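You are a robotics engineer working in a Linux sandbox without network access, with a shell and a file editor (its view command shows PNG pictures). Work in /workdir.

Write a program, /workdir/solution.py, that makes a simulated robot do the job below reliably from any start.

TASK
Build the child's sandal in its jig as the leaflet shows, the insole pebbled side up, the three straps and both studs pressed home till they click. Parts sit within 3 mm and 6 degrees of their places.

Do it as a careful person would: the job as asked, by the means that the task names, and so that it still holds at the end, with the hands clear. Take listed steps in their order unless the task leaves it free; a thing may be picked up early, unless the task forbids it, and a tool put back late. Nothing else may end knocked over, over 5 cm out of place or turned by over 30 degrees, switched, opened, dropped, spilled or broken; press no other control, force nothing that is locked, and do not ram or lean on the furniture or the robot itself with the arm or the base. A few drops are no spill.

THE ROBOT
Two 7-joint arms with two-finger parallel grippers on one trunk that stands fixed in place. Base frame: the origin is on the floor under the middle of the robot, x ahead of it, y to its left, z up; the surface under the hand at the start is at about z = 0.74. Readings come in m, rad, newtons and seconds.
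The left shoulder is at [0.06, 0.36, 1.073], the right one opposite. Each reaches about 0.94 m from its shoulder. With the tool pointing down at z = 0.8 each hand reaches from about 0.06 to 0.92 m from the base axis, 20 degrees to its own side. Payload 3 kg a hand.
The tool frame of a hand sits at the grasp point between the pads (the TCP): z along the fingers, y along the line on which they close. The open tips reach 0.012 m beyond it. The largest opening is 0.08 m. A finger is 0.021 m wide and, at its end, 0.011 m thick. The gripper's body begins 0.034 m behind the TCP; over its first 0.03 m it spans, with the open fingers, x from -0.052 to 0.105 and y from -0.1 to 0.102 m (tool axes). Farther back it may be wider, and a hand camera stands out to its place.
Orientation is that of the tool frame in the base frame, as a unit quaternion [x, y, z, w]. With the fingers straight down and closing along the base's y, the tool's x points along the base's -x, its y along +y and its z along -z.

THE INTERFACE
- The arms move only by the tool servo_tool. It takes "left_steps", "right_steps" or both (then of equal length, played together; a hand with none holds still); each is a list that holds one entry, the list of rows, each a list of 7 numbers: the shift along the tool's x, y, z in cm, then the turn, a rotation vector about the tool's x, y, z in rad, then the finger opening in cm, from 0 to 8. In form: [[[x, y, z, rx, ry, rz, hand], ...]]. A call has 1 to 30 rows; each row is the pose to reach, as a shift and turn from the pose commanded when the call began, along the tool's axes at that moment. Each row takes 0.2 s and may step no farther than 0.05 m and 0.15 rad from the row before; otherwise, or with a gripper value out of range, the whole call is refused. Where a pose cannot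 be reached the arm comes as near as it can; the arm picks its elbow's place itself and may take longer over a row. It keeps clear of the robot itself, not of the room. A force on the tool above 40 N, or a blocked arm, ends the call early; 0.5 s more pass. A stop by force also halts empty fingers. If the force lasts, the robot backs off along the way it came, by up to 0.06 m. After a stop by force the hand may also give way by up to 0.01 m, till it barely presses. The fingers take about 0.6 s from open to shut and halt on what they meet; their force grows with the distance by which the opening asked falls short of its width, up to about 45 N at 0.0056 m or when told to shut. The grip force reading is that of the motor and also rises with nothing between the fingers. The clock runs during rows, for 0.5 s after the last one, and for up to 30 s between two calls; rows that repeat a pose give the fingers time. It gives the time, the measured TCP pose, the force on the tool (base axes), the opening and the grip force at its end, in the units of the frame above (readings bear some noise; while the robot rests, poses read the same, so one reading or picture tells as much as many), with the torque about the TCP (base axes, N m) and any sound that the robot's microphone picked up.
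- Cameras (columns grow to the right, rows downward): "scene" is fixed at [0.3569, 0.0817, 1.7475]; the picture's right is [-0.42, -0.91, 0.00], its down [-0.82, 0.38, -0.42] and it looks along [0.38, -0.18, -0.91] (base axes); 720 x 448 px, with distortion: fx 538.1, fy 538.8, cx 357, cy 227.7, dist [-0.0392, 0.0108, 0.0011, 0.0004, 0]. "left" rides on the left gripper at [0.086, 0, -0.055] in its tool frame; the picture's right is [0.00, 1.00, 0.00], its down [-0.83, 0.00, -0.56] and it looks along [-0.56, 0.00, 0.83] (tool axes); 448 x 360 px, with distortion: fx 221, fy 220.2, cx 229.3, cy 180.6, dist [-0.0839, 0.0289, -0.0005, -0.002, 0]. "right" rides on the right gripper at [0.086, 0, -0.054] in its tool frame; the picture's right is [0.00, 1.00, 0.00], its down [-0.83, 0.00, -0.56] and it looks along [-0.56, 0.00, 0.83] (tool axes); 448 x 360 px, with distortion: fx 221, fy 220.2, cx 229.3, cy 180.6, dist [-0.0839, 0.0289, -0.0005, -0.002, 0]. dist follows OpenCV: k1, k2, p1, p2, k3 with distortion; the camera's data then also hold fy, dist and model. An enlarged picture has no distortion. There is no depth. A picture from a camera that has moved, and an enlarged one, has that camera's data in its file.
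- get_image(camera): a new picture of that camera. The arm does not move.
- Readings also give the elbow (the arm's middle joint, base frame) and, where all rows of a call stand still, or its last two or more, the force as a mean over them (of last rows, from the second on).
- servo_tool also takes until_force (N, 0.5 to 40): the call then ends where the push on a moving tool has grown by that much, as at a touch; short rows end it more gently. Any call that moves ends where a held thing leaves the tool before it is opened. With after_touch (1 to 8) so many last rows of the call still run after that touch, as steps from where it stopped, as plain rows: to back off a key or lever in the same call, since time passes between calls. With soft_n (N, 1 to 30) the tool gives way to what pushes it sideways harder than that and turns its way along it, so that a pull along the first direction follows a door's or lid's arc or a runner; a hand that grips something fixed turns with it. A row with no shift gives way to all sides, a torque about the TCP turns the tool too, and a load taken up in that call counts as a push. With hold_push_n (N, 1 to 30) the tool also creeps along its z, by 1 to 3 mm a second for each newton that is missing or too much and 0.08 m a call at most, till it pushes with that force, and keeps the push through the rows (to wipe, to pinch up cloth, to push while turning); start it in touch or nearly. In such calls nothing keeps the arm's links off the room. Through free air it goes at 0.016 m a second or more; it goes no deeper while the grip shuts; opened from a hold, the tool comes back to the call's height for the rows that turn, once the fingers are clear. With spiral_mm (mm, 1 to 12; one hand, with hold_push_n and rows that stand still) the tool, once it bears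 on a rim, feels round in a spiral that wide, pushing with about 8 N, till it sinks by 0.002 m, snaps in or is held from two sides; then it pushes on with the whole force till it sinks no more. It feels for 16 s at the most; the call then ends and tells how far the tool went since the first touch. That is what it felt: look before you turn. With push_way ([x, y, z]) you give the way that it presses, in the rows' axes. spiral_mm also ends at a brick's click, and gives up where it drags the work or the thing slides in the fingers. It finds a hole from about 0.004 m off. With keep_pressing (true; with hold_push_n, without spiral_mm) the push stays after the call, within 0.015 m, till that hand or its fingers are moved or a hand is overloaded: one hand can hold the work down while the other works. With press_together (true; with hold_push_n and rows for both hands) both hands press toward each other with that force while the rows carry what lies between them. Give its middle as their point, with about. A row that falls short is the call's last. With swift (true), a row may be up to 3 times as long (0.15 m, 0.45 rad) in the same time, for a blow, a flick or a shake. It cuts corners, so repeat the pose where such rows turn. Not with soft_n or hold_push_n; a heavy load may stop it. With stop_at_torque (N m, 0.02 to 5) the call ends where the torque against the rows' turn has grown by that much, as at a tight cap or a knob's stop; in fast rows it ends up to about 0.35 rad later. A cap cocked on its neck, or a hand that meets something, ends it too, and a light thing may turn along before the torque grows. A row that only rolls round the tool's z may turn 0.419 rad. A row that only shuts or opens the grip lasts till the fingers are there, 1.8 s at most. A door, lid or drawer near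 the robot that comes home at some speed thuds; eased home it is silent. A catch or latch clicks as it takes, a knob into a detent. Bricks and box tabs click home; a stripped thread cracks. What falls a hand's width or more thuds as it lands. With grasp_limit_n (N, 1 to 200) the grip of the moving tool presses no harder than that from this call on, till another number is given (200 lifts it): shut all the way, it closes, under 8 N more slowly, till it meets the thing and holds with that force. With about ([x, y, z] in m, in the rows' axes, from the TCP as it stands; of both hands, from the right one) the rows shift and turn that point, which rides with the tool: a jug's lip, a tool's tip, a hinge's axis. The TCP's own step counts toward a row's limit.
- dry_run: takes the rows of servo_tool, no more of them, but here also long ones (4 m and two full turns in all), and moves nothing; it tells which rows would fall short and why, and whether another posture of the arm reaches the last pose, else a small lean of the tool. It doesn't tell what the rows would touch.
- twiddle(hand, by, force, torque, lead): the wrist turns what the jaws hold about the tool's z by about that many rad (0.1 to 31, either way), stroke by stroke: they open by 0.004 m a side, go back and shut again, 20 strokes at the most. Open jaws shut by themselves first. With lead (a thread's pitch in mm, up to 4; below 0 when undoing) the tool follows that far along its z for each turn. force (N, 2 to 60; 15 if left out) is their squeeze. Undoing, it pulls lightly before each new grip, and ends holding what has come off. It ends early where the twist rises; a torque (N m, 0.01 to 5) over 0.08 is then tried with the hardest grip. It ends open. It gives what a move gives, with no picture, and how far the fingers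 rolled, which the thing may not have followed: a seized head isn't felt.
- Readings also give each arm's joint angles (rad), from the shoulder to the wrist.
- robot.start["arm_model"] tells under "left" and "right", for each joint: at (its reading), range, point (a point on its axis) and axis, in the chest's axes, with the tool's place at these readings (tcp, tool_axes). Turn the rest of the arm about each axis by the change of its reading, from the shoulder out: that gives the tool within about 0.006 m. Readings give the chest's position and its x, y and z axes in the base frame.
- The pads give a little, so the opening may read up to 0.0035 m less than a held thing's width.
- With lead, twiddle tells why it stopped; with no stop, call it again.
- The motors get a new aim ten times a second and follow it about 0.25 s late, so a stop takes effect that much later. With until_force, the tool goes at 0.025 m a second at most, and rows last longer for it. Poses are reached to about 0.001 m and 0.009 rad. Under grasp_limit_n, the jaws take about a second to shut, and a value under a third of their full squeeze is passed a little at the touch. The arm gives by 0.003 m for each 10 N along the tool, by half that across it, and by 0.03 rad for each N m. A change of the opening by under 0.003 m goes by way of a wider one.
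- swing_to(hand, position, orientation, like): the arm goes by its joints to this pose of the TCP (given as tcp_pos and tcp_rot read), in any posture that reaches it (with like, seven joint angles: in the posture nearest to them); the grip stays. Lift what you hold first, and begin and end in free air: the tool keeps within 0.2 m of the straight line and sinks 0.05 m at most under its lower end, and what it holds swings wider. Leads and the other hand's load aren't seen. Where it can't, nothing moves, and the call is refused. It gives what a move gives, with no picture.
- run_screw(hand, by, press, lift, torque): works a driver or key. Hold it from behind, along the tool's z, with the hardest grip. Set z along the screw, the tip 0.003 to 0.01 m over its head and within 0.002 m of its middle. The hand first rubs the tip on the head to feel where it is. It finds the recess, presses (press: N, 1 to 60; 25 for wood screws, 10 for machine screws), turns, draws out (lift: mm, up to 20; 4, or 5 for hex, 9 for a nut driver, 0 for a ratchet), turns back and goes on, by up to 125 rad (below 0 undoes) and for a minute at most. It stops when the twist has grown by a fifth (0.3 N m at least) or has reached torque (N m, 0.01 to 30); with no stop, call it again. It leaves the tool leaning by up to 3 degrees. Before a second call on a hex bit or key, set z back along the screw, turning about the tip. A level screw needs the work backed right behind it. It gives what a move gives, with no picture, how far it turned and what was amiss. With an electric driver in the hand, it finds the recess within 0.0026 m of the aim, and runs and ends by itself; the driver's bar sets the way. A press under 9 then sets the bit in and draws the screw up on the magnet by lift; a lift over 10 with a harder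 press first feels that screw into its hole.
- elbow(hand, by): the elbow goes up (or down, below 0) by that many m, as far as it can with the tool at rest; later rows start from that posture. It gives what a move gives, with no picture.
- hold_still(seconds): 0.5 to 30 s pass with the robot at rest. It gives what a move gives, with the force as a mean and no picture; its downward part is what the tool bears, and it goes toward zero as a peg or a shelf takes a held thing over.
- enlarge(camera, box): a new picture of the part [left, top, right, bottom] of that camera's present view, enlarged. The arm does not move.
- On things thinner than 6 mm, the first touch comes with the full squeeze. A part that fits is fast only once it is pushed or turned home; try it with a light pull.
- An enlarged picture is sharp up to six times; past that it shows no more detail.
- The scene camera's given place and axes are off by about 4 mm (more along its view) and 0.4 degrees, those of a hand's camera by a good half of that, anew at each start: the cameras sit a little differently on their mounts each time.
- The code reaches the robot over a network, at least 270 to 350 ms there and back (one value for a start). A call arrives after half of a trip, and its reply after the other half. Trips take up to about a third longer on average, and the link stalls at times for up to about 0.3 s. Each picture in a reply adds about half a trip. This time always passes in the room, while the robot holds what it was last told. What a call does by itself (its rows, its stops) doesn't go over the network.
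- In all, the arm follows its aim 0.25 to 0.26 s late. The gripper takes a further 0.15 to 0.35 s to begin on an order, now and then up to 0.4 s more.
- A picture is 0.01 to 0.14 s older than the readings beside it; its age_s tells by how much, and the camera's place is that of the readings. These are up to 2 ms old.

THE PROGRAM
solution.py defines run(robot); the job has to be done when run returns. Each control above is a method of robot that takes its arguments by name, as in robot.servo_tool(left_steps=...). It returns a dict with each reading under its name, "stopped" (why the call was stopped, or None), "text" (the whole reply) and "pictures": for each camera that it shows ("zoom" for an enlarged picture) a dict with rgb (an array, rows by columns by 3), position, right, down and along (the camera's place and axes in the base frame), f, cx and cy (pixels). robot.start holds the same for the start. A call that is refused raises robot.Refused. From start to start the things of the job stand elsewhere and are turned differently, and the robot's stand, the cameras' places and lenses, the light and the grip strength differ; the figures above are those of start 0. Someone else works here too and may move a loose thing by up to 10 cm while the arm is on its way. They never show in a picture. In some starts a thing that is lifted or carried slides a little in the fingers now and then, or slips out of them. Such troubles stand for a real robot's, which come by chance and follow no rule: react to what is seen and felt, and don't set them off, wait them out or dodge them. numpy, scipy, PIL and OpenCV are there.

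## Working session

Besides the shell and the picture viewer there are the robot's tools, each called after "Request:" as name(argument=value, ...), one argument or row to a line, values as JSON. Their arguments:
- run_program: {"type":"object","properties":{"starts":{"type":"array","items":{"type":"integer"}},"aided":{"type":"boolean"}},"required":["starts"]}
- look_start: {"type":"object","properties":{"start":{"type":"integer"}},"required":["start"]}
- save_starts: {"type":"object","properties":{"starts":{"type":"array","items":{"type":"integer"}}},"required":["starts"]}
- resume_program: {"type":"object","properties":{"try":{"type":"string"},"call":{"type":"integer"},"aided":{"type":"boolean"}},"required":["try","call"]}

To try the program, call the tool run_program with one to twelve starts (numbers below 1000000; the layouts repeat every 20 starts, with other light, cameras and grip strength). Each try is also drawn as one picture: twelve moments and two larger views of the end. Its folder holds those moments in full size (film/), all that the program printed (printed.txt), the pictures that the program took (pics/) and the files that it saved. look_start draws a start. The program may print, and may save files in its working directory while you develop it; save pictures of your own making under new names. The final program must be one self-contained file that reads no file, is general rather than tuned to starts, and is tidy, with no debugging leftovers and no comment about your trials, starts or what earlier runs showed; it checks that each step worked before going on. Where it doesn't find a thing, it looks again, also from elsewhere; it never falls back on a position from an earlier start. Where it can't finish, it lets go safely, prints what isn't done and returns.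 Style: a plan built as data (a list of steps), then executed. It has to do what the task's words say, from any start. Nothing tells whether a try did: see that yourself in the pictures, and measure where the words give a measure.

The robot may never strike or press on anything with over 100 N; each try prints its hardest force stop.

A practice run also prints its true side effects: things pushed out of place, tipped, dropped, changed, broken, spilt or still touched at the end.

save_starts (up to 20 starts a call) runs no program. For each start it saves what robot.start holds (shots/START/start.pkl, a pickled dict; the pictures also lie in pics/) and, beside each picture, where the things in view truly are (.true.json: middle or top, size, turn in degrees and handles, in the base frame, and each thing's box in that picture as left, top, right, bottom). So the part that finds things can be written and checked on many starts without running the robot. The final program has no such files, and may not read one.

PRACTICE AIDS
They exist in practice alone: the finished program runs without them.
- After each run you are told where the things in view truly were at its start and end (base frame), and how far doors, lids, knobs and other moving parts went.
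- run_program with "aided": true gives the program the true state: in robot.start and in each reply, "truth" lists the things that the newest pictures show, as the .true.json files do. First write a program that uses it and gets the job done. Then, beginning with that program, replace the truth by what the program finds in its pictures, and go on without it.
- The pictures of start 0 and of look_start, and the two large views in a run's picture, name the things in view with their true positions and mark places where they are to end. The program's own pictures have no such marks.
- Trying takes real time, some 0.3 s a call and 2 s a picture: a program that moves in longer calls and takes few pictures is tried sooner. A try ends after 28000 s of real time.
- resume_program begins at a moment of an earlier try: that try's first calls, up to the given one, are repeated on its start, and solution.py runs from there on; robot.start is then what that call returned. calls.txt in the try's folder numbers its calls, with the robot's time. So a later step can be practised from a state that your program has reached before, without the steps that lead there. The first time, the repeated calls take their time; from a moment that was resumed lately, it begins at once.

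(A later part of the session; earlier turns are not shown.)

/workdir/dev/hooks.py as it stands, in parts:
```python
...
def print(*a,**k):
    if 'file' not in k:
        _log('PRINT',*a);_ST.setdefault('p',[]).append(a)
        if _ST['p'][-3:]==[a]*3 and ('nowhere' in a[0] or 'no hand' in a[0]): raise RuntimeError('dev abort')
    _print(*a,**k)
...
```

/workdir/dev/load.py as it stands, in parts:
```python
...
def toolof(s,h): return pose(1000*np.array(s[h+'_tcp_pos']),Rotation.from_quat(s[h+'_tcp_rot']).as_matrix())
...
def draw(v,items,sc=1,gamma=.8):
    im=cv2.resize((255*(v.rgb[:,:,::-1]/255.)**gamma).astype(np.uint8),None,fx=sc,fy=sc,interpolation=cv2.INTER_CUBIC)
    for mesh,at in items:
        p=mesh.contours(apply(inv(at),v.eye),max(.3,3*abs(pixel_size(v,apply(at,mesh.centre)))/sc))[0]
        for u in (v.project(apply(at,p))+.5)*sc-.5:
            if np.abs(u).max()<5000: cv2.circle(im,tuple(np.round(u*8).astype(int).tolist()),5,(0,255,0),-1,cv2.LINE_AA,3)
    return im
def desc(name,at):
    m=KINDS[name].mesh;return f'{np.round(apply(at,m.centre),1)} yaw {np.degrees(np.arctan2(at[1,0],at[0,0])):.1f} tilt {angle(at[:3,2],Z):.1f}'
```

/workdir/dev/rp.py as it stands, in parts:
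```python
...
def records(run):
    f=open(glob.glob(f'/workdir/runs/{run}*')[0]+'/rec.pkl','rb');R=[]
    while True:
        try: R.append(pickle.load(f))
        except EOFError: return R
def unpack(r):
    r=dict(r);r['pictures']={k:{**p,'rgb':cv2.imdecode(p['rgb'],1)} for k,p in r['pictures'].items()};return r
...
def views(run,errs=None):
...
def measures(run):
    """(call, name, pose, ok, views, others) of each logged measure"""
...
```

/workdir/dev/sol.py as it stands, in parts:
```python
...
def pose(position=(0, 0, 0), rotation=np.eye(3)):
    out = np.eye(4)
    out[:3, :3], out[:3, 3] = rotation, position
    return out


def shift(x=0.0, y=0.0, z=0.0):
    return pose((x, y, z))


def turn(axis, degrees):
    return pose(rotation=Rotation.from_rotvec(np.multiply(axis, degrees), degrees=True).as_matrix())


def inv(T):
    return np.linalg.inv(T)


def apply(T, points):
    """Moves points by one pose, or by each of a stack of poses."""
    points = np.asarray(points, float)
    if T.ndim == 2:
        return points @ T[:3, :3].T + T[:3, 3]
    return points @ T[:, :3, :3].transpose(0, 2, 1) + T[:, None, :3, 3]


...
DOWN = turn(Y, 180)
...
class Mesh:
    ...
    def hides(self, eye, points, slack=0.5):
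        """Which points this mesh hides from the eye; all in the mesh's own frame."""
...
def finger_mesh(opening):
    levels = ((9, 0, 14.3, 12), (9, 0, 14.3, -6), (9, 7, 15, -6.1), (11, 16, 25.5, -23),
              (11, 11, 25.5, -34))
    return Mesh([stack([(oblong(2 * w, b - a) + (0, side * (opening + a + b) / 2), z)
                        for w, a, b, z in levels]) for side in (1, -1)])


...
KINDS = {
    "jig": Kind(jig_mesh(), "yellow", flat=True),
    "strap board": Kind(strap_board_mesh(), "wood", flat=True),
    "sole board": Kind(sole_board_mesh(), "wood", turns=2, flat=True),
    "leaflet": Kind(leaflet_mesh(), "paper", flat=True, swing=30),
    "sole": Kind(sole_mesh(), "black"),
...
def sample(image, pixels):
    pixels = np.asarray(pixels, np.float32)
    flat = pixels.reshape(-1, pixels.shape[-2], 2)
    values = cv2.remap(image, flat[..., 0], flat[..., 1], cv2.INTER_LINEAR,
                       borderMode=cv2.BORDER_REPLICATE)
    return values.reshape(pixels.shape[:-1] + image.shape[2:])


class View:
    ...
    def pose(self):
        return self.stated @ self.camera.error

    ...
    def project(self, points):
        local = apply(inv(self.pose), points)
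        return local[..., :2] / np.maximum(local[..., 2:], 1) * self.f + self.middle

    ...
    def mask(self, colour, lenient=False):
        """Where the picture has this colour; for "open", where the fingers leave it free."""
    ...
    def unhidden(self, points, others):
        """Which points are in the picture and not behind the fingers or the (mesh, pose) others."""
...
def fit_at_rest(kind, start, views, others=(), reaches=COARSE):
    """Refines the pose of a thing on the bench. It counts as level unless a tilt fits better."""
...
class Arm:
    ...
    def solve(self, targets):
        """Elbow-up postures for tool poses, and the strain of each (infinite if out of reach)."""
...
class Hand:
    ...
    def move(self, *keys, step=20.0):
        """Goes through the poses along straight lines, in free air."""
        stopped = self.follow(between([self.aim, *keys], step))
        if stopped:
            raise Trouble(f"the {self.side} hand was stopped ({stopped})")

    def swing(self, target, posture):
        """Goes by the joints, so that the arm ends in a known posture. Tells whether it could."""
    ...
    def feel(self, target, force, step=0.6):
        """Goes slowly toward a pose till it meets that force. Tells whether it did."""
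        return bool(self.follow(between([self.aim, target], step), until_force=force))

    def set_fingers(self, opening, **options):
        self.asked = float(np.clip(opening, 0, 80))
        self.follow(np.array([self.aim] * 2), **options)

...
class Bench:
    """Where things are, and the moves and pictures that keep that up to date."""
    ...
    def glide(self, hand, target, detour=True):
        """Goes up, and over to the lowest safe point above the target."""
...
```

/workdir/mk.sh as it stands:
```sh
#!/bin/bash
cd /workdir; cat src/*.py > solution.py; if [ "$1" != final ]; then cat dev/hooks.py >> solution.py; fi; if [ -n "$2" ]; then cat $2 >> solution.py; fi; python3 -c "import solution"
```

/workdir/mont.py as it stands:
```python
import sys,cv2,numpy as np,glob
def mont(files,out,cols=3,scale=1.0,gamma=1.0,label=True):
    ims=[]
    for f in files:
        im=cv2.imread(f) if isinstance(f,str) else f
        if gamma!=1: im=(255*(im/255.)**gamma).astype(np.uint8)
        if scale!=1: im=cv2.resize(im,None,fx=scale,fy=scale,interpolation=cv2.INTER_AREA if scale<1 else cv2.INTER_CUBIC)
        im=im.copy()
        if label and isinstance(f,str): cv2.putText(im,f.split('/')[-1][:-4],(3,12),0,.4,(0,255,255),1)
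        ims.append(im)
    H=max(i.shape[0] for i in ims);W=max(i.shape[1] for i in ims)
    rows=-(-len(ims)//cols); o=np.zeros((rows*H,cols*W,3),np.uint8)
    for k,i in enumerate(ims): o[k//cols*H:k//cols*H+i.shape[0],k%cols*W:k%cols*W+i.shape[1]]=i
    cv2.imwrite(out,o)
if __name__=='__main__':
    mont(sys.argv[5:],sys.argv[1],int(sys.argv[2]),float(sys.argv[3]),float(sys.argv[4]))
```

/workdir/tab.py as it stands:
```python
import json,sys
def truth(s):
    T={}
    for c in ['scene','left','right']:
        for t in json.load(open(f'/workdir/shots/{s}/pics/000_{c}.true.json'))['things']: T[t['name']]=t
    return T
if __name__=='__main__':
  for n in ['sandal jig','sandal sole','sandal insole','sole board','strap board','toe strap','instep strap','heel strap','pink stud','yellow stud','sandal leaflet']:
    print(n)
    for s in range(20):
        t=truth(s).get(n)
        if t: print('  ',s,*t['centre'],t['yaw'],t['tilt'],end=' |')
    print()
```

View /workdir/pics/m.png

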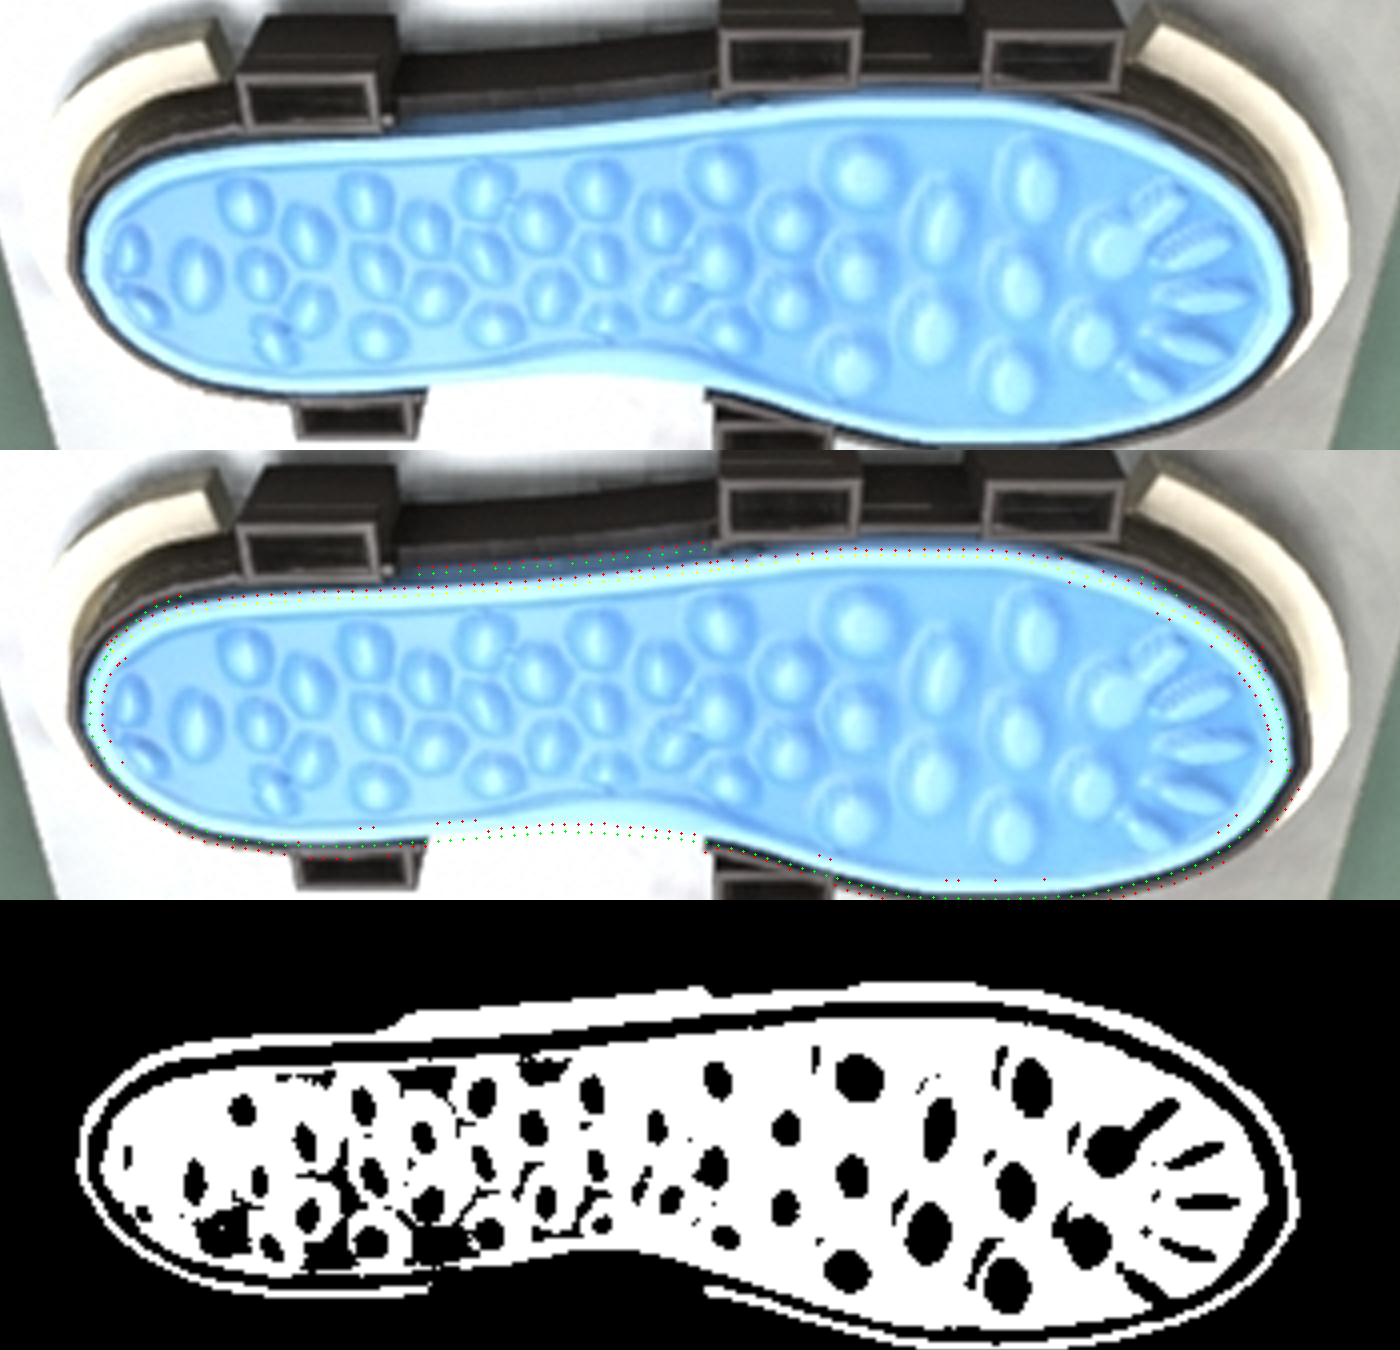

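```bash
cd /workdir/dev && cat > m3.py <<'E'
from load import *
from rp import *
import os
rows=[]
for run in sys.argv[1:]:
  for n,name,at,ok,vs,others,places in measures(run):
    K=KINDS[name]
    if not vs: continue
    f=fit_at_rest(K,at,vs,others)
    if f.grade<0.3: continue
    for v in vs:
        c=K.mesh.cloud[:800];c=apply(f.pose,c[~K.mesh.hides(apply(inv(f.pose),v.eye),c)]);c=c[v.unhidden(c,others)]
        if len(c)<10: continue
        px=v.project(c);rgb=sample(v.rgb,px)
        s,l=(sample(v.mask(K.colour,k),px).mean() for k in (False,True))
        rows.append((s,run,n,name,round(l,2),np.round((rgb>249).mean(0),2),np.median(rgb,0),np.round(v.camera.white)))
for r in sorted(rows,key=lambda r:r[0])[:22]: print(round(r[0],2),*r[1:])
print('clipped most')
for r in sorted(rows,key=lambda r:-r[5].sum())[:12]: print(round(r[0],2),*r[1:])
E
export OMP_NUM_THREADS=1 OPENBLAS_NUM_THREADS=1; (python3 m3.py 017_start{0,3,4,5} > /tmp/a.txt &  python3 m3.py 017_start{6,11,17,18} > /tmp/b.txt; wait); cat /tmp/a.txt /tmp/b.txt
```

```text
0.52 017_start4 360 heel strap 0.52 [0.01 0.   0.  ] [154.   85.   69.5] [163. 150. 131.]
0.55 017_start5 387 heel strap 0.55 [0. 0. 0.] [129.  71.  63.] [121. 119. 109.]
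0.58 017_start0 365 heel strap 0.58 [0. 0. 0.] [95. 48. 45.] [118. 110. 105.]
0.62 017_start4 290 instep strap 0.66 [0. 0. 0.] [ 62. 118. 111.] [138. 141. 139.]
0.63 017_start0 255 toe strap 0.78 [0. 0. 0.] [120.  111.5  98.5] [118. 110. 105.]
0.64 017_start0 251 toe strap 0.8 [0. 0. 0.] [118.  110.   98.5] [118. 110. 105.]
0.64 017_start4 249 toe strap 0.91 [0. 0. 0.] [113. 116. 103.] [138. 141. 139.]
0.66 017_start0 255 toe strap 0.82 [0. 0. 0.] [131. 123. 107.] [118. 110. 105.]
0.67 017_start5 123 shank 0.7 [0.15 0.   0.  ] [246. 229. 195.] [144. 141. 133.]
0.67 017_start3 341 insole 0.77 [0.   0.04 0.77] [135. 207. 254.] [170. 166. 162.]
0.67 017_start3 327 insole 0.83 [0.   0.06 0.79] [147. 215. 254.] [170. 166. 162.]
0.67 017_start4 183 core 0.67 [0. 0. 0.] [122.  79. 145.] [138. 141. 139.]
0.68 017_start3 183 core 0.68 [0. 0. 0.] [100.  64. 116.] [110. 108. 105.]
0.69 017_start4 123 shank 0.73 [0. 0. 0.] [229. 237. 220.] [138. 141. 139.]
0.69 017_start4 57 sole 0.9 [0. 0. 0.] [89. 78. 64.] [163. 150. 131.]
0.69 017_start0 185 core 0.69 [0. 0. 0.] [112.  67. 120.] [118. 110. 105.]
0.7 017_start0 126 shank 0.81 [0. 0. 0.] [194. 179. 158.] [118. 110. 105.]
0.7 017_start5 57 sole 0.9 [0. 0. 0.] [65. 60. 56.] [121. 119. 109.]
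0.7 017_start4 183 core 0.7 [0. 0. 0.] [168.5 137.5 193. ] [138. 141. 139.]
0.71 017_start3 123 shank 0.96 [0. 0. 0.] [206. 201. 183.] [110. 108. 105.]
0.72 017_start4 249 toe strap 0.94 [0. 0. 0.] [113. 116. 104.] [138. 141. 139.]
0.72 017_start5 387 heel strap 0.72 [0. 0. 0.] [99. 43. 41.] [121. 119. 109.]
clipped most
0.74 017_start3 354 insole 0.83 [0.   0.06 0.87] [134. 204. 254.] [170. 166. 162.]
0.74 017_start3 258 insole 0.88 [0.   0.05 0.8 ] [144. 211. 254.] [170. 166. 162.]
0.67 017_start3 327 insole 0.83 [0.   0.06 0.79] [147. 215. 254.] [170. 166. 162.]
0.8 017_start3 358 insole 0.87 [0.   0.03 0.81] [132. 202. 254.] [170. 166. 162.]
0.76 017_start3 273 insole 0.89 [0.   0.05 0.77] [143. 208. 253.] [170. 166. 162.]
0.84 017_start3 366 insole 0.91 [0.   0.04 0.78] [141. 207. 254.] [170. 166. 162.]
0.9 017_start3 210 core 0.9 [0.   0.   0.82] [228. 182. 255.] [170. 166. 162.]
0.76 017_start3 258 insole 0.87 [0.   0.02 0.79] [131. 203. 254.] [170. 166. 162.]
0.67 017_start3 341 insole 0.77 [0.   0.04 0.77] [135. 207. 254.] [170. 166. 162.]
0.79 017_start3 366 insole 0.9 [0.   0.02 0.78] [130. 201. 254.] [170. 166. 162.]
0.86 017_start3 354 insole 0.97 [0.   0.02 0.76] [143. 204. 254.] [170. 166. 162.]
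0.85 017_start3 290 insole 0.95 [0.   0.01 0.76] [127. 195. 254.] [170. 166. 162.]
0.54 017_start17 388 heel strap 0.54 [0. 0. 0.] [113.5  57.   51. ] [149. 135. 118.]
0.55 017_start17 388 heel strap 0.55 [0. 0. 0.] [119.  60.  48.] [149. 135. 118.]
0.58 017_start6 412 heel strap 0.58 [0. 0. 0.] [97. 53. 42.] [114. 110.  97.]
0.6 017_start6 412 heel strap 0.6 [0. 0. 0.] [89. 46. 38.] [114. 110.  97.]
0.62 017_start18 57 sole 0.86 [0. 0. 0.] [91.5 80.  74.5] [157. 147. 137.]
0.64 017_start18 181 ring 0.88 [0.57 0.   0.  ] [254. 177. 124.] [152. 148. 144.]
0.64 017_start17 392 pink stud 0.64 [0. 0. 0.] [201. 101. 103.] [149. 135. 118.]
0.65 017_start18 289 instep strap 0.68 [0. 0. 0.] [ 66. 115. 110.] [152. 148. 144.]
0.65 017_start17 120 shank 0.78 [0. 0. 0.] [216. 189. 151.] [149. 135. 118.]
0.66 017_start18 125 shank 0.85 [0.39 0.01 0.  ] [248. 238. 218.] [152. 148. 144.]
0.67 017_start11 156 sole 0.91 [0. 0. 0.] [88. 81. 71.] [146. 140. 130.]
0.67 017_start18 384 heel strap 0.67 [0. 0. 0.] [153.   71.5  72.5] [152. 148. 144.]
0.68 017_start17 179 core 0.68 [0. 0. 0.] [119.  68. 100.] [149. 135. 118.]
0.68 017_start17 190 core 0.69 [0. 0. 0.] [150. 100. 133.] [149. 135. 118.]
0.68 017_start6 138 shank 0.78 [0. 0. 0.] [189. 175. 144.] [114. 110.  97.]
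0.69 017_start6 341 instep strap 0.72 [0. 0. 0.] [39. 72. 63.] [114. 110.  97.]
0.69 017_start11 514 instep strap 0.75 [0. 0. 0.] [ 67. 110. 107.] [152. 149. 145.]
0.69 017_start18 185 core 0.69 [0. 0. 0.] [149.5  95.  173.5] [152. 148. 144.]
0.69 017_start17 318 instep strap 0.74 [0. 0. 0.] [58. 95. 84.] [149. 135. 118.]
0.7 017_start11 285 core 0.7 [0. 0. 0.] [134.   83.  152.5] [152. 149. 145.]
0.7 017_start6 56 sole 0.86 [0. 0. 0.] [58. 52. 45.] [114. 110.  97.]
0.71 017_start11 226 shank 0.87 [0. 0. 0.] [242. 236. 220.] [152. 149. 145.]
clipped most
0.96 017_start18 151 shank 0.98 [0.88 0.88 0.18] [255. 255. 247.] [152. 148. 144.]
1.0 017_start11 252 shank 1.0 [0.84 0.47 0.  ] [253. 249. 237.] [152. 149. 145.]
0.85 017_start18 181 ring 0.92 [0.65 0.   0.  ] [254. 157.  74.] [152. 148. 144.]
0.98 017_start18 151 shank 0.99 [0.59 0.06 0.  ] [251. 242. 224.] [152. 148. 144.]
0.91 017_start18 125 shank 0.97 [0.62 0.01 0.  ] [252. 244. 227.] [152. 148. 144.]
0.96 017_start18 454 yellow stud 0.96 [0.61 0.02 0.  ] [254. 217.  59.] [152. 148. 144.]
0.93 017_start11 281 ring 0.95 [0.59 0.   0.  ] [254.  154.5  79. ] [152. 149. 145.]
0.64 017_start18 181 ring 0.88 [0.57 0.   0.  ] [254. 177. 124.] [152. 148. 144.]
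0.96 017_start18 222 insole 0.99 [0.   0.   0.51] [136. 194. 250.] [157. 147. 137.]
0.95 017_start18 454 yellow stud 0.95 [0.48 0.   0.  ] [249. 207.  56.] [152. 148. 144.]
0.99 017_start18 388 pink stud 1.0 [0.46 0.   0.  ] [246. 141. 164.] [152. 148. 144.]
0.66 017_start18 125 shank 0.85 [0.39 0.01 0.  ] [248. 238. 218.] [152. 148. 144.]
```

```bash
cd /workdir/dev && grep -h '] check' ../runs/017*/dev.txt | sed 's/np.float64//g; s/\(\.[0-9][0-9]\)[0-9]*/\1/g' | awk '{$1="";$2="";$3=""; print}' | sort | paste - - - | cut -c1-200; python3 - <<'E'
from load import *
from rp import *
ims=[]
V,c=views('017_start3');ks=[k for k in V if 223<k<=227]
for k in ks:
    v=V[k];ims+=[draw(v,[]),cv2.cvtColor((v.mask('orange')*128+v.mask('orange',True)*127).astype(np.uint8),cv2.COLOR_GRAY2BGR)]
for run,lo,hi in (('017_start6',447,457),('017_start11',548,557)):
    V,c=views(run);ims+=[draw(V[k],[]) for k in V if lo<k<=hi]
mont(ims,'../pics/m.png',4,.8)
E
```

```text
   core [0.72, 0.84] ((0.93), (5.55))	   core [0.80, 0.94] ((1.09), (0.00))	   core [0.82, 0.98] ((0.24), (0.00))
   core [0.90, 0.99] ((0.48), (0.00))	   core [0.92, 0.81] ((1.00), (0.00))	   core [0.95, 0.96] ((0.22), (0.00))
   core [0.98, 0.82] ((0.82), (0.00))	   core [0.99, 0.84] ((0.51), (0.00))	   cushion [0.81, 0.91] ((2.28), (0.25))
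   cushion [0.89, 0.94] ((1.44), (0.77))	   cushion [0.93, 0.94] ((0.88), (0.14))	   cushion [0.94, 0.93] ((2.28), (0.58))
   cushion [0.95, 0.97] ((0.69), (0.49))	   cushion [0.96, 0.95] ((1.88), (1.04))	   cushion [0.97, 0.81] ((1.28), (0.66))
   cushion [0.97, 0.97] ((1.43), (0.98))	   heel strap [0.40, 0.86] ((0.82), (0.27))	   heel strap [0.78, 0.80] ((0.65), (0.76))
   heel strap [0.81, 0.81] ((0.67), (0.42))	   heel strap [0.81, 0.82] ((1.03), (0.36))	   insole [0.84, 0.92] ((0.69), (0.50))
   insole [0.86, 0.69] ((0.28), (0.16))	   insole [0.87, 0.85] ((0.54), (0.36))	   insole [0.92, 0.89] ((1.23), (0.59))
   instep strap [0.60, 0.70] ((1.02), (0.71))	   instep strap [0.74, 0.84] ((0.53), (0.21))	   instep strap [0.78, 0.70] ((1.20), (0.11))
   instep strap [0.85, 0.74] ((1.47), (0.06))	   pink stud [0.86, 0.87] ((0.37), (0.00))	   pink stud [0.89, 0.86] ((0.73), (0.00))
   pink stud [0.89, 0.89] ((0.68), (0.00))	   pink stud [0.92, 0.89] ((0.32), (0.00))	   ring [0.13, 0.62] ((0.86), (0.00))
   ring [0.68, 0.85] ((0.58), (0.33))	   ring [0.74, 0.77] ((0.59), (0.00))	   ring [0.80, 0.53] ((0.37), (0.00))
   ring [0.82, 0.85] ((1.28), (0.22))	   ring [0.85, 0.84] ((0.86), (0.42))	   ring [0.85, 0.88] ((0.30), (0.25))
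   ring [0.89, 0.81] ((0.63), (0.25))	   shank [0.88, 0.84] ((0.80), (0.07))	   shank [0.88, 0.97] ((0.74), (0.12))
   shank [0.96, 0.95] ((1.80), (0.52))	   shank [0.96, 0.96] ((2.02), (0.71))	   shank [0.97, 0.96] ((2.17), (1.44))
   shank [0.97, 0.97] ((0.91), (0.84))	   shank [0.97, 0.98] ((0.55), (0.69))	   shank [0.99, 0.99] ((1.55), (0.69))
   sole [0.58, 0.65] ((0.90), (0.70))	   sole [0.63, 0.72] ((0.72), (0.68))	   sole [0.73, 0.71] ((0.51), (0.09))
   sole [0.73, 0.74] ((0.80), (0.56))	   toe strap [0.61, 0.72] ((1.18), (0.20))	   toe strap [0.72, 0.80] ((1.46), (0.23))
   toe strap [0.74, 0.81] ((0.86), (0.60))	   toe strap [0.80, 0.72] ((1.47), (0.09))	   yellow stud [0.79, 0.84] ((0.44), (0.00))
   yellow stud [0.84, 0.86] ((0.51), (0.00))	   yellow stud [0.86, 0.87] ((0.95), (0.56))	   yellow stud [0.89, 0.86] ((0.59), (0.30))
```

View /workdir/pics/m.png

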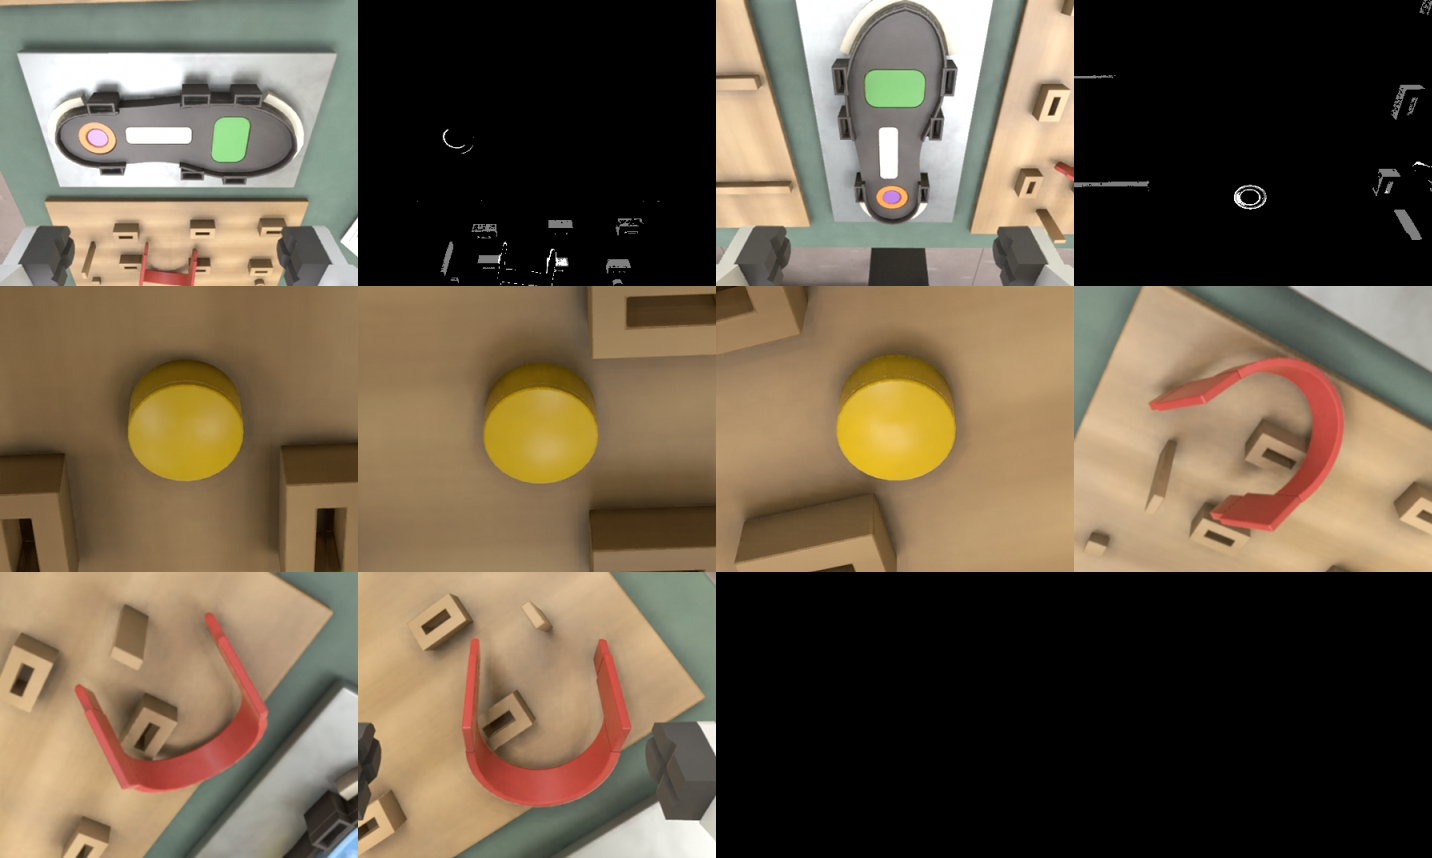

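```bash
cd /workdir/dev && cat > m4.py <<'E'
from load import *
from rp import *
ims=[]
for run,n0,nm in (('017_start6',451,'yellow stud'),('017_start11',552,'heel strap')):
    M=[m for m in measures(run) if m[0]==n0][0];n,name,at,ok,vs,others,places=M
    print(desc('strap board',places['strap board']),truth(int(run[9:]))['strap board'])
    f=fit_at_rest(KINDS[name],at,vs,others);R=records(run)
    k=[k for k in range(n0,n0+8) if not isinstance(R[k][2],str) and R[k][2]['stopped']][0];r=R[k][2];h='left';T=toolof(r,h);print(r['text'][:300],np.round(T,2),r[h+'_joint angles'])
    for v in vs: ims.append(draw(v,[(KINDS['strap board'].mesh,places['strap board']),(KINDS[name].mesh,f.pose),(finger_mesh(1000*r[h+'_opening']),T)],1.5))
mont(ims,'../pics/m.png',2,1)
E
python3 m4.py
```

```text
[ 605.9 -211.5  744. ] yaw 2.2 tilt 0.0 {'name': 'strap board', 'centre': [0.607, -0.211, 0.766], 'size': [0.25, 0.3, 0.052], 'yaw': -88.0, 'tilt': 0, 'foot_top_z': [0.74, 0.792], 'box': [219, -2, 450, 215]}
clock: 880.1
left_tcp_pos: [0.5678, -0.1656, 0.7665]
left_tcp_rot: [0.781, 0.624, 0.0, 0.0]
left_ft_force: [1.7, 0.2, 0.6]
left_wrist_torque: [-0.02, 0.04, -0.05]
left_opening: 0.0302
left_grasp_force: 0.0
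left_joint angles: [0.77, 0.983, 0.042, 1.353, -0.049, 0.808, -0.967]
left_elbow: [0.2794, 0.1 [[ 2.200e-01  9.800e-01  0.000e+00  5.678e+02]
 [ 9.800e-01 -2.200e-01  0.000e+00 -1.656e+02]
 [ 0.000e+00  0.000e+00 -1.000e+00  7.665e+02]
 [ 0.000e+00  0.000e+00  0.000e+00  1.000e+00]] [0.77, 0.983, 0.042, 1.353, -0.049, 0.808, -0.967]
[ 714.1 -154.8  744. ] yaw 0.1 tilt 0.0 {'name': 'strap board', 'centre': [0.715, -0.155, 0.766], 'size': [0.25, 0.3, 0.052], 'yaw': -90.0, 'tilt': 0, 'foot_top_z': [0.74, 0.792], 'box': [209, 52, 417, 231]}
clock: 1087.1
left_tcp_pos: [0.63, -0.0675, 0.8075]
left_tcp_rot: [-0.406, 0.839, -0.25, -0.262]
left_ft_force: [0.8, 0.2, 0.1]
left_wrist_torque: [0.02, 0.0, -0.02]
left_opening: 0.0739
left_grasp_force: 0.1
left_joint angles: [0.482, 0.862, 0.04, 1.531, 0.97, 0.899, 0.717]
left_elbow: [0.3189, 0.2 [[-5.300e-01 -8.100e-01 -2.400e-01  6.300e+02]
 [-5.500e-01  5.500e-01 -6.300e-01 -6.750e+01]
 [ 6.400e-01 -2.100e-01 -7.400e-01  8.075e+02]
 [ 0.000e+00  0.000e+00  0.000e+00  1.000e+00]] [0.482, 0.862, 0.04, 1.531, 0.97, 0.899, 0.717]
```

View /workdir/pics/m.png

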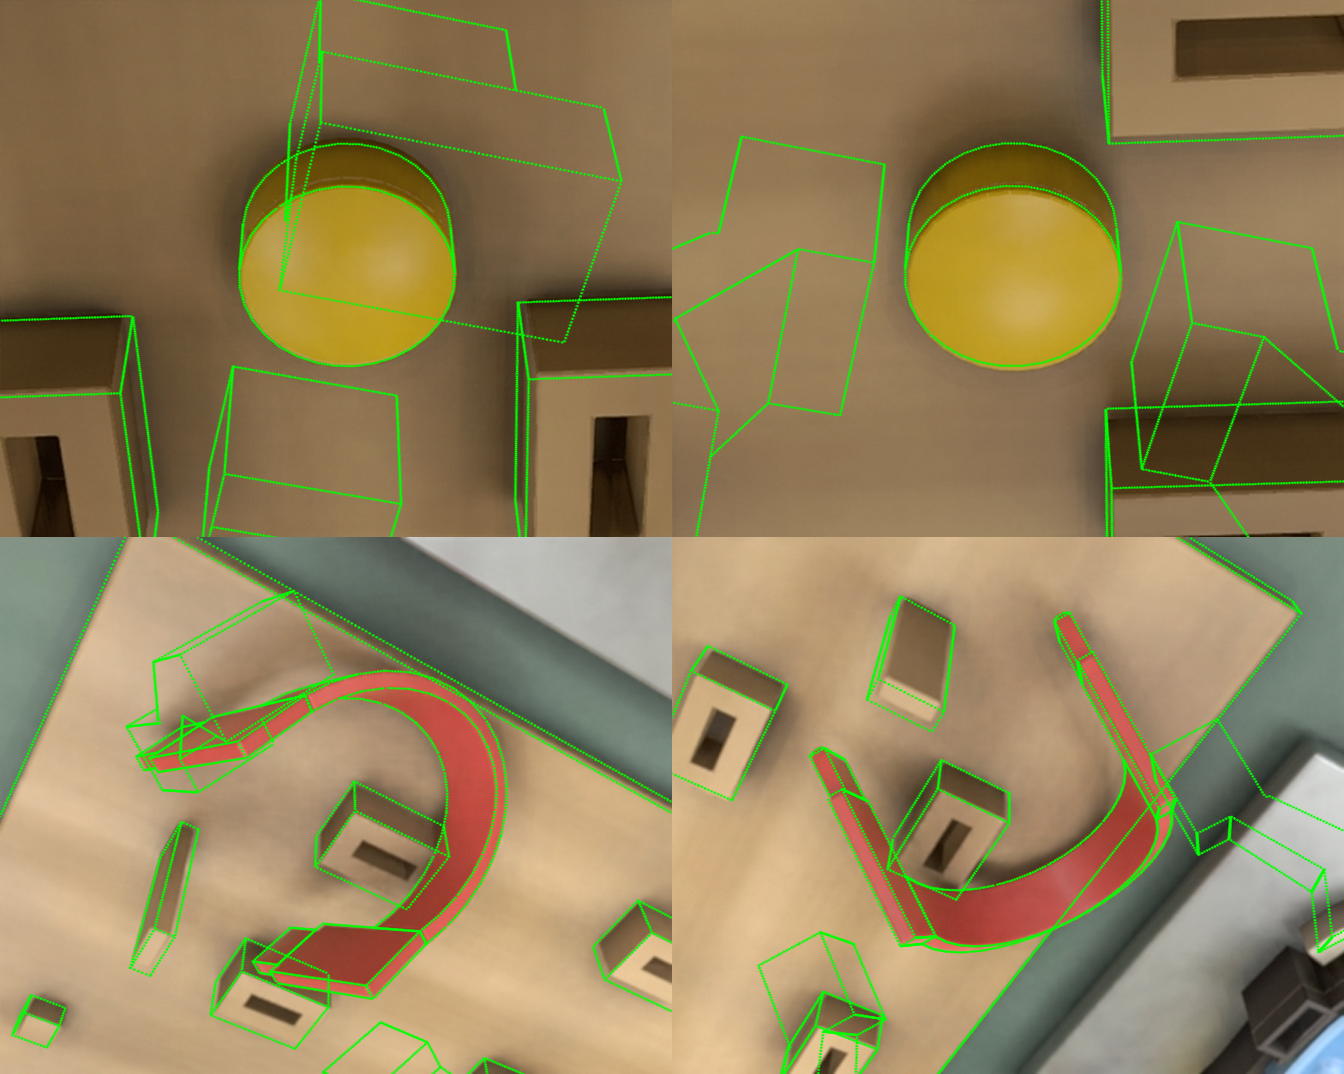

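```bash
cd /workdir/dev && cat > m5.py <<'E'
from load import *
from rp import *
ims=[]
for run,n0 in (('017_start6',451),('017_start11',552)):
    R=records(run)
    ks=[k for k in range(n0,len(R)) if not isinstance(R[k][2],str) and R[k][2]['stopped']]
    for k in ks: r=R[k][2];print(k,np.round(toolof(r,'left')[:3,3],1),np.round(toolof(r,'left')[:3,0],2),r['left_ft_force'],r['left_wrist_torque'],r['stopped'][:60])
    r=unpack(R[ks[0]][2]);print(r['pictures'].keys());print(r['stopped'])
    ims+=[cv2.resize(p['rgb'][:,:,::-1],(720,int(720*p['rgb'].shape[0]/p['rgb'].shape[1])))[:560] for p in r['pictures'].values()]
ims=[np.vstack([i,np.zeros((560-len(i),720,3),np.uint8)]) for i in ims]
mont(ims,'../pics/m.png',2,1)
E
python3 m5.py; ls ../runs/017_start6/film | head -30
```

```text
457 [ 567.8 -165.6  766.5] [0.22 0.98 0.  ] [1.7, 0.2, 0.6] [-0.02, 0.04, -0.05] stopped in row 8 (left hand): the force on the tool changed 
468 [ 568.  -164.7  765.6] [ 0.27  0.96 -0.  ] [-0.3, 1.2, 1.1] [-0.03, 0.03, -0.02] stopped in row 8 (left hand): the force on the tool changed 
479 [ 569.1 -164.5  765.1] [ 0.27  0.96 -0.  ] [0.2, -0.1, 1.4] [-0.02, 0.02, -0.06] stopped in row 9 (left hand): the force on the tool changed 
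490 [ 569.  -165.1  765.9] [-0.  1.  0.] [0.7, -0.2, 0.5] [0.0, 0.09, -0.02] stopped in row 9 (left hand): the force on the tool changed 
501 [ 569.  -165.1  765. ] [0.26 0.96 0.  ] [0.2, 0.1, 0.1] [-0.02, 0.11, -0.07] stopped in row 9 (left hand): the force on the tool changed 
512 [ 568.4 -165.1  766.5] [ 0.05  1.   -0.  ] [1.0, 1.2, 0.2] [-0.01, 0.02, -0.04] stopped in row 9 (left hand): the force on the tool changed 
523 [ 568.  -166.1  766.4] [-0.17  0.99  0.  ] [1.3, 0.4, -0.6] [-0.03, 0.04, -0.02] stopped in row 9 (left hand): the force on the tool changed 
534 [ 568.8 -165.9  766.6] [-0.03  1.    0.  ] [-0.1, -1.0, -0.4] [-0.03, -0.01, 0.01] stopped in row 9 (left hand): the force on the tool changed 
545 [ 568.4 -165.   765.7] [ 0.23  0.97 -0.  ] [1.5, 0.5, 0.3] [0.01, 0.05, 0.01] stopped in row 9 (left hand): the force on the tool changed 
dict_keys([])
stopped in row 8 (left hand): the force on the tool changed by as much as was asked; the commanded pose now lies on the row's line, as far along as the tool got
557 [630.  -67.5 807.5] [-0.53 -0.55  0.64] [0.8, 0.2, 0.1] [0.02, 0.0, -0.02] stopped in row 11 (left hand): the force on the tool changed
566 [629.1 -65.  808.8] [-0.55 -0.53  0.65] [0.2, -0.5, 0.4] [0.0, -0.01, -0.03] stopped in row 11 (left hand): the force on the tool changed
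575 [627.9 -62.8 812.9] [-0.57 -0.52  0.64] [-0.2, 0.4, 0.6] [0.03, 0.02, -0.02] stopped in row 11 (left hand): the force on the tool changed
584 [628.5 -63.6 812.5] [-0.55 -0.54  0.64] [-0.1, -0.5, 1.2] [0.03, 0.05, 0.0] stopped in row 10 (left hand): the force on the tool changed
593 [629.6 -62.6 811.4] [-0.54 -0.54  0.64] [0.5, 0.6, 0.4] [0.01, 0.02, -0.01] stopped in row 11 (left hand): the force on the tool changed
602 [629.5 -64.1 812.8] [-0.54 -0.55  0.64] [0.3, -0.1, 0.6] [0.01, -0.02, -0.03] stopped in row 11 (left hand): the force on the tool changed
611 [629.4 -64.  812.4] [-0.54 -0.55  0.64] [-0.6, 0.1, 0.8] [0.02, 0.0, -0.02] stopped in row 10 (left hand): the force on the tool changed
620 [629.  -63.8 812.4] [-0.53 -0.55  0.64] [-0.6, 0.0, 0.6] [0.01, 0.05, 0.01] stopped in row 11 (left hand): the force on the tool changed
629 [629.3 -62.8 811. ] [-0.53 -0.56  0.63] [-0.8, 1.3, 0.1] [0.01, -0.01, -0.04] stopped in row 9 (left hand): the force on the tool changed 
dict_keys([])
stopped in row 11 (left hand): the force on the tool changed by as much as was asked; the commanded pose now lies on the row's line, as far along as the tool got
00_0s.png
01_46s.png
02_75s.png
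03_146s.png
04_209s.png
05_264s.png
06_365s.png
07_456s.png
08_633s.png
09_868s.png
10_963s.png
11_1088s.pngTraceback (most recent call last):
  File "/workdir/dev/m5.py", line 11, in <module>
    mont(ims,'../pics/m.png',2,1)
    ~~~~^^^^^^^^^^^^^^^^^^^^^^^^^
  File "/workdir/mont.py", line 11, in mont
    H=max(i.shape[0] for i in ims);W=max(i.shape[1] for i in ims)
ValueError: max() iterable argument is empty
```

View /workdir/pics/m.png

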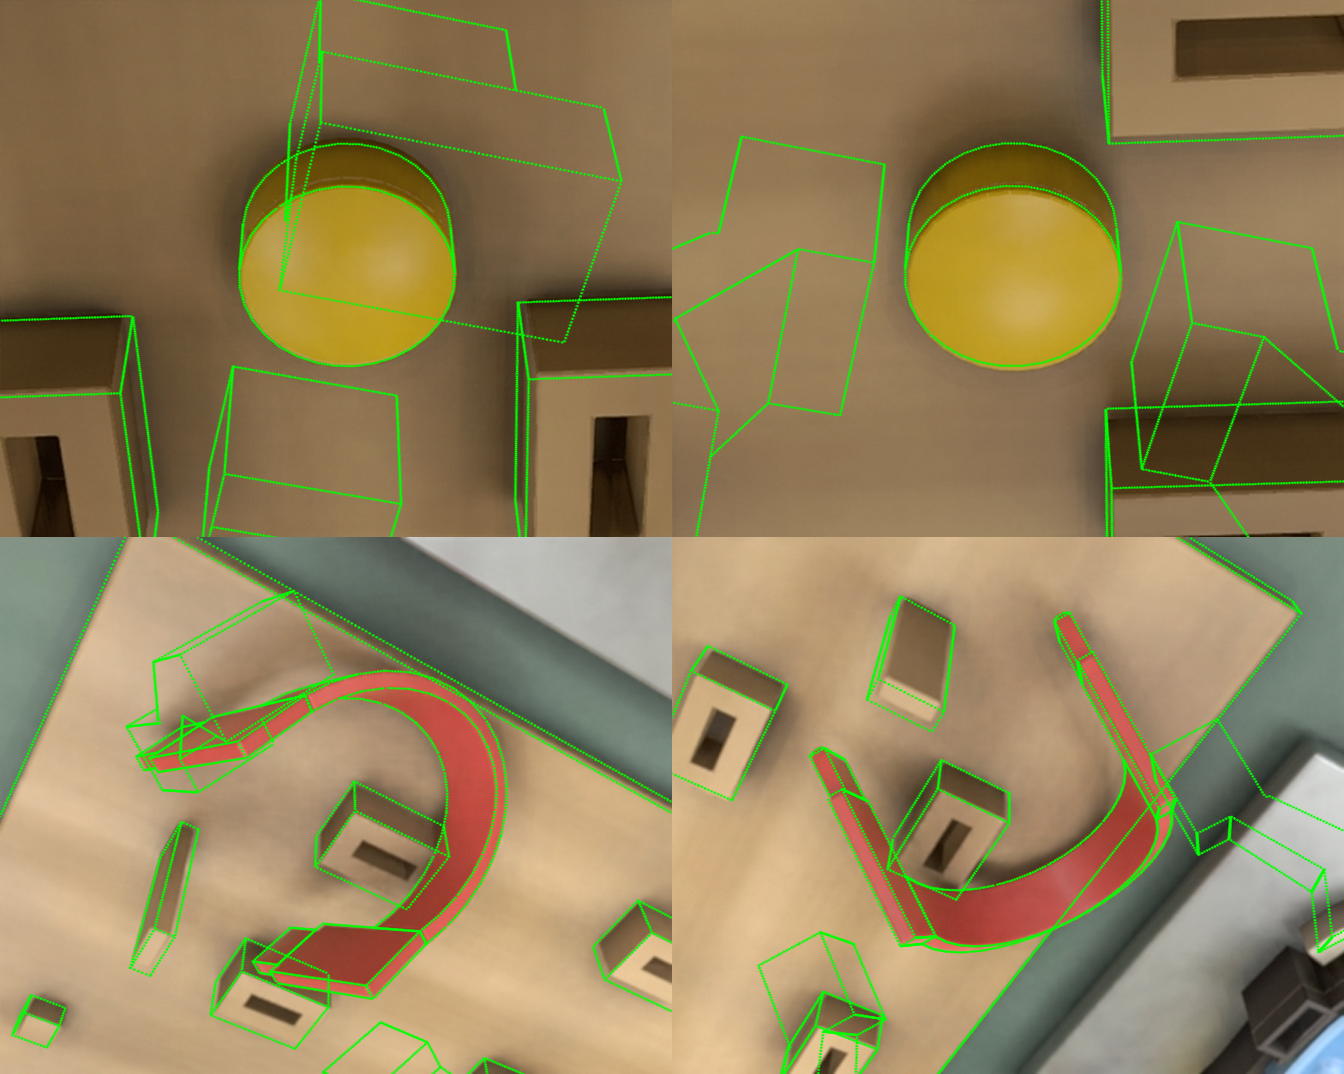

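```bash
cd /workdir && cat > dev/x2.py <<'E'

def _run(robot):
    b=Bench(robot);h=b.hands[1]
    b.glide(b.hands[0],b.hands[0].park)
    post=np.array([500.,-164.8,792.])
    h.set_fingers(0)
    for x,y,z in ((0,0,12),(0,45,-34),(0,70,-34),(0,95,-34),(0,-70,-34),(16,70,-34),(24,70,-34),(-24,70,-34),(32,70,-34),(0,108,-34),(-45,0,-45),(92,0,-50)):
        T=pose(post)@turn(Z,90 if y else 0)@DOWN@shift(-x,-y,-z)
        if y: T=pose(post)@turn(Z,0 if y>0 else 0)@DOWN@shift(-x,-y,-z)
        h.move(shift(z=max(0,880-h.aim[2,3]))@h.aim)
        h.move(shift(z=880-T[2,3])@T,shift(z=16)@T)
        r=h.feel(shift(z=-6)@T,3,0.5)
        print((x,y,z),r,np.round(apply(inv(h.tool),post),1),h.force,h.torque)
    h.move(shift(z=100)@h.aim)
E
./mk.sh dev dev/x2.py
```

```text
(no output)
```

Request:
run_program(
  starts=[6],
  aided=true,
)

```text
start 6: the program ran to its end; ended at 32 s after 11 calls; force stops 1, the hardest at 40 N; side effects: sa core is still touched; picture: runs/018_start6/film.png
truly, at the start (base frame, m): sandal jig middle [0.615, 0.015, 0.751], turned -90.0 degrees; sandal sole middle [0.599, 0.177, 0.769], turned -87.0 degrees; heel ring middle [0.505, -0.305, 0.76], turned -88.0 degrees; heel core middle [0.493, -0.246, 0.76], turned -88.0 degrees; shank middle [0.585, -0.302, 0.76], turned -88.0 degrees; ball cushion middle [0.662, -0.294, 0.76], turned -88.0 degrees; sandal insole middle [0.594, 0.302, 0.762], turned -87.0 degrees; toe strap middle [0.708, -0.125, 0.774], turned 16.0 degrees; instep strap middle [0.647, -0.217, 0.782], turned 173.0 degrees; heel strap middle [0.678, -0.411, 0.752], turned 3.0 degrees; pink stud middle [0.804, -0.313, 0.746], turned -16.0 degrees; yellow stud middle [0.569, -0.166, 0.754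], turned -121.0 degrees; strap board middle [0.607, -0.211, 0.766], turned -88.0 degrees; yellow duster middle [0.601, -0.574, 0.754]; sole board middle [0.597, 0.238, 0.749], turned -87.0 degrees; green buffing cloth middle [0.765, -0.582, 0.762]
truly, at the end (base frame, m): sandal jig middle [0.615, 0.015, 0.751], turned -90.0 degrees; sandal sole middle [0.599, 0.177, 0.769], turned -87.0 degrees; heel ring middle [0.505, -0.305, 0.76], turned -88.0 degrees; heel core middle [0.493, -0.246, 0.76], turned -88.0 degrees; shank middle [0.585, -0.302, 0.76], turned -88.0 degrees; ball cushion middle [0.662, -0.294, 0.76], turned -88.0 degrees; sandal insole middle [0.594, 0.302, 0.762], turned -87.0 degrees; toe strap middle [0.708, -0.125, 0.774], turned 16.0 degrees; instep strap middle [0.647, -0.217, 0.782], turned 173.0 degrees; heel strap middle [0.678, -0.411, 0.752], turned 3.0 degrees; pink stud middle [0.804, -0.313, 0.746], turned -16.0 degrees; yellow stud middle [0.569, -0.166, 0.754], turned -121.0 degrees; strap board middle [0.607, -0.211, 0.766], turned -88.0 degrees; yellow-banded insole pair middle [0.494, 0.62, 0.749], turned -177.0 degrees; green-banded insole pair middle [0.588, 0.62, 0.749], turned 178.0 degrees; yellow duster middle [0.601, -0.574, 0.754]
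(0, 0, 12) True [-0.1 -0.2 11.4] [ 0.5 -0.8  0.1] [-10.   0.  20.]
(0, 45, -34) True [  0.1  45.2 -23.9] [-0.9  0.6  0.6] [ 10. -10.  20.]
```

```bash
cd /workdir && cat > dev/x2.py <<'E'

def _run(robot):
    b=Bench(robot);h=b.hands[1]
    b.glide(b.hands[0],b.hands[0].park)
    post=np.array([500.,-164.8,792.])
    h.set_fingers(0)
    for x,y,z,o in ((0,33,-29,0),(0,48,-29,0),(0,62,-37,0),(0,75,-37,0),(0,90,-37,0),(0,100,-37,0),(0,108,-37,0),(18,75,-37,0),(26,75,-37,0),(34,75,-37,0),(-26,75,-37,0),(-34,75,-37,0),(0,90,-37,30),(0,-75,-37,0),(0,-90,-37,0),(92,0,-55,0)):
        T=pose(post)@turn(Z,-90 if y>0 else 90 if y<0 else 180)@DOWN@shift(-x,-y,-z)
        assert T[0,3]<470
        h.move(shift(z=max(0,880-h.aim[2,3]))@h.aim)
        U=shift(z=880-T[2,3])@T
        h.swing(U,h.arm.solve(U[None])[0][0]);h.set_fingers(o)
        h.feel(shift(z=20)@T,5,4)
        r=h.feel(T,3,0.5)
        print((x,y,z,o),r,np.round(apply(inv(h.tool),post),1))
    h.move(shift(z=100)@h.aim)
E
./mk.sh dev dev/x2.py
```

```text
(no output)
```

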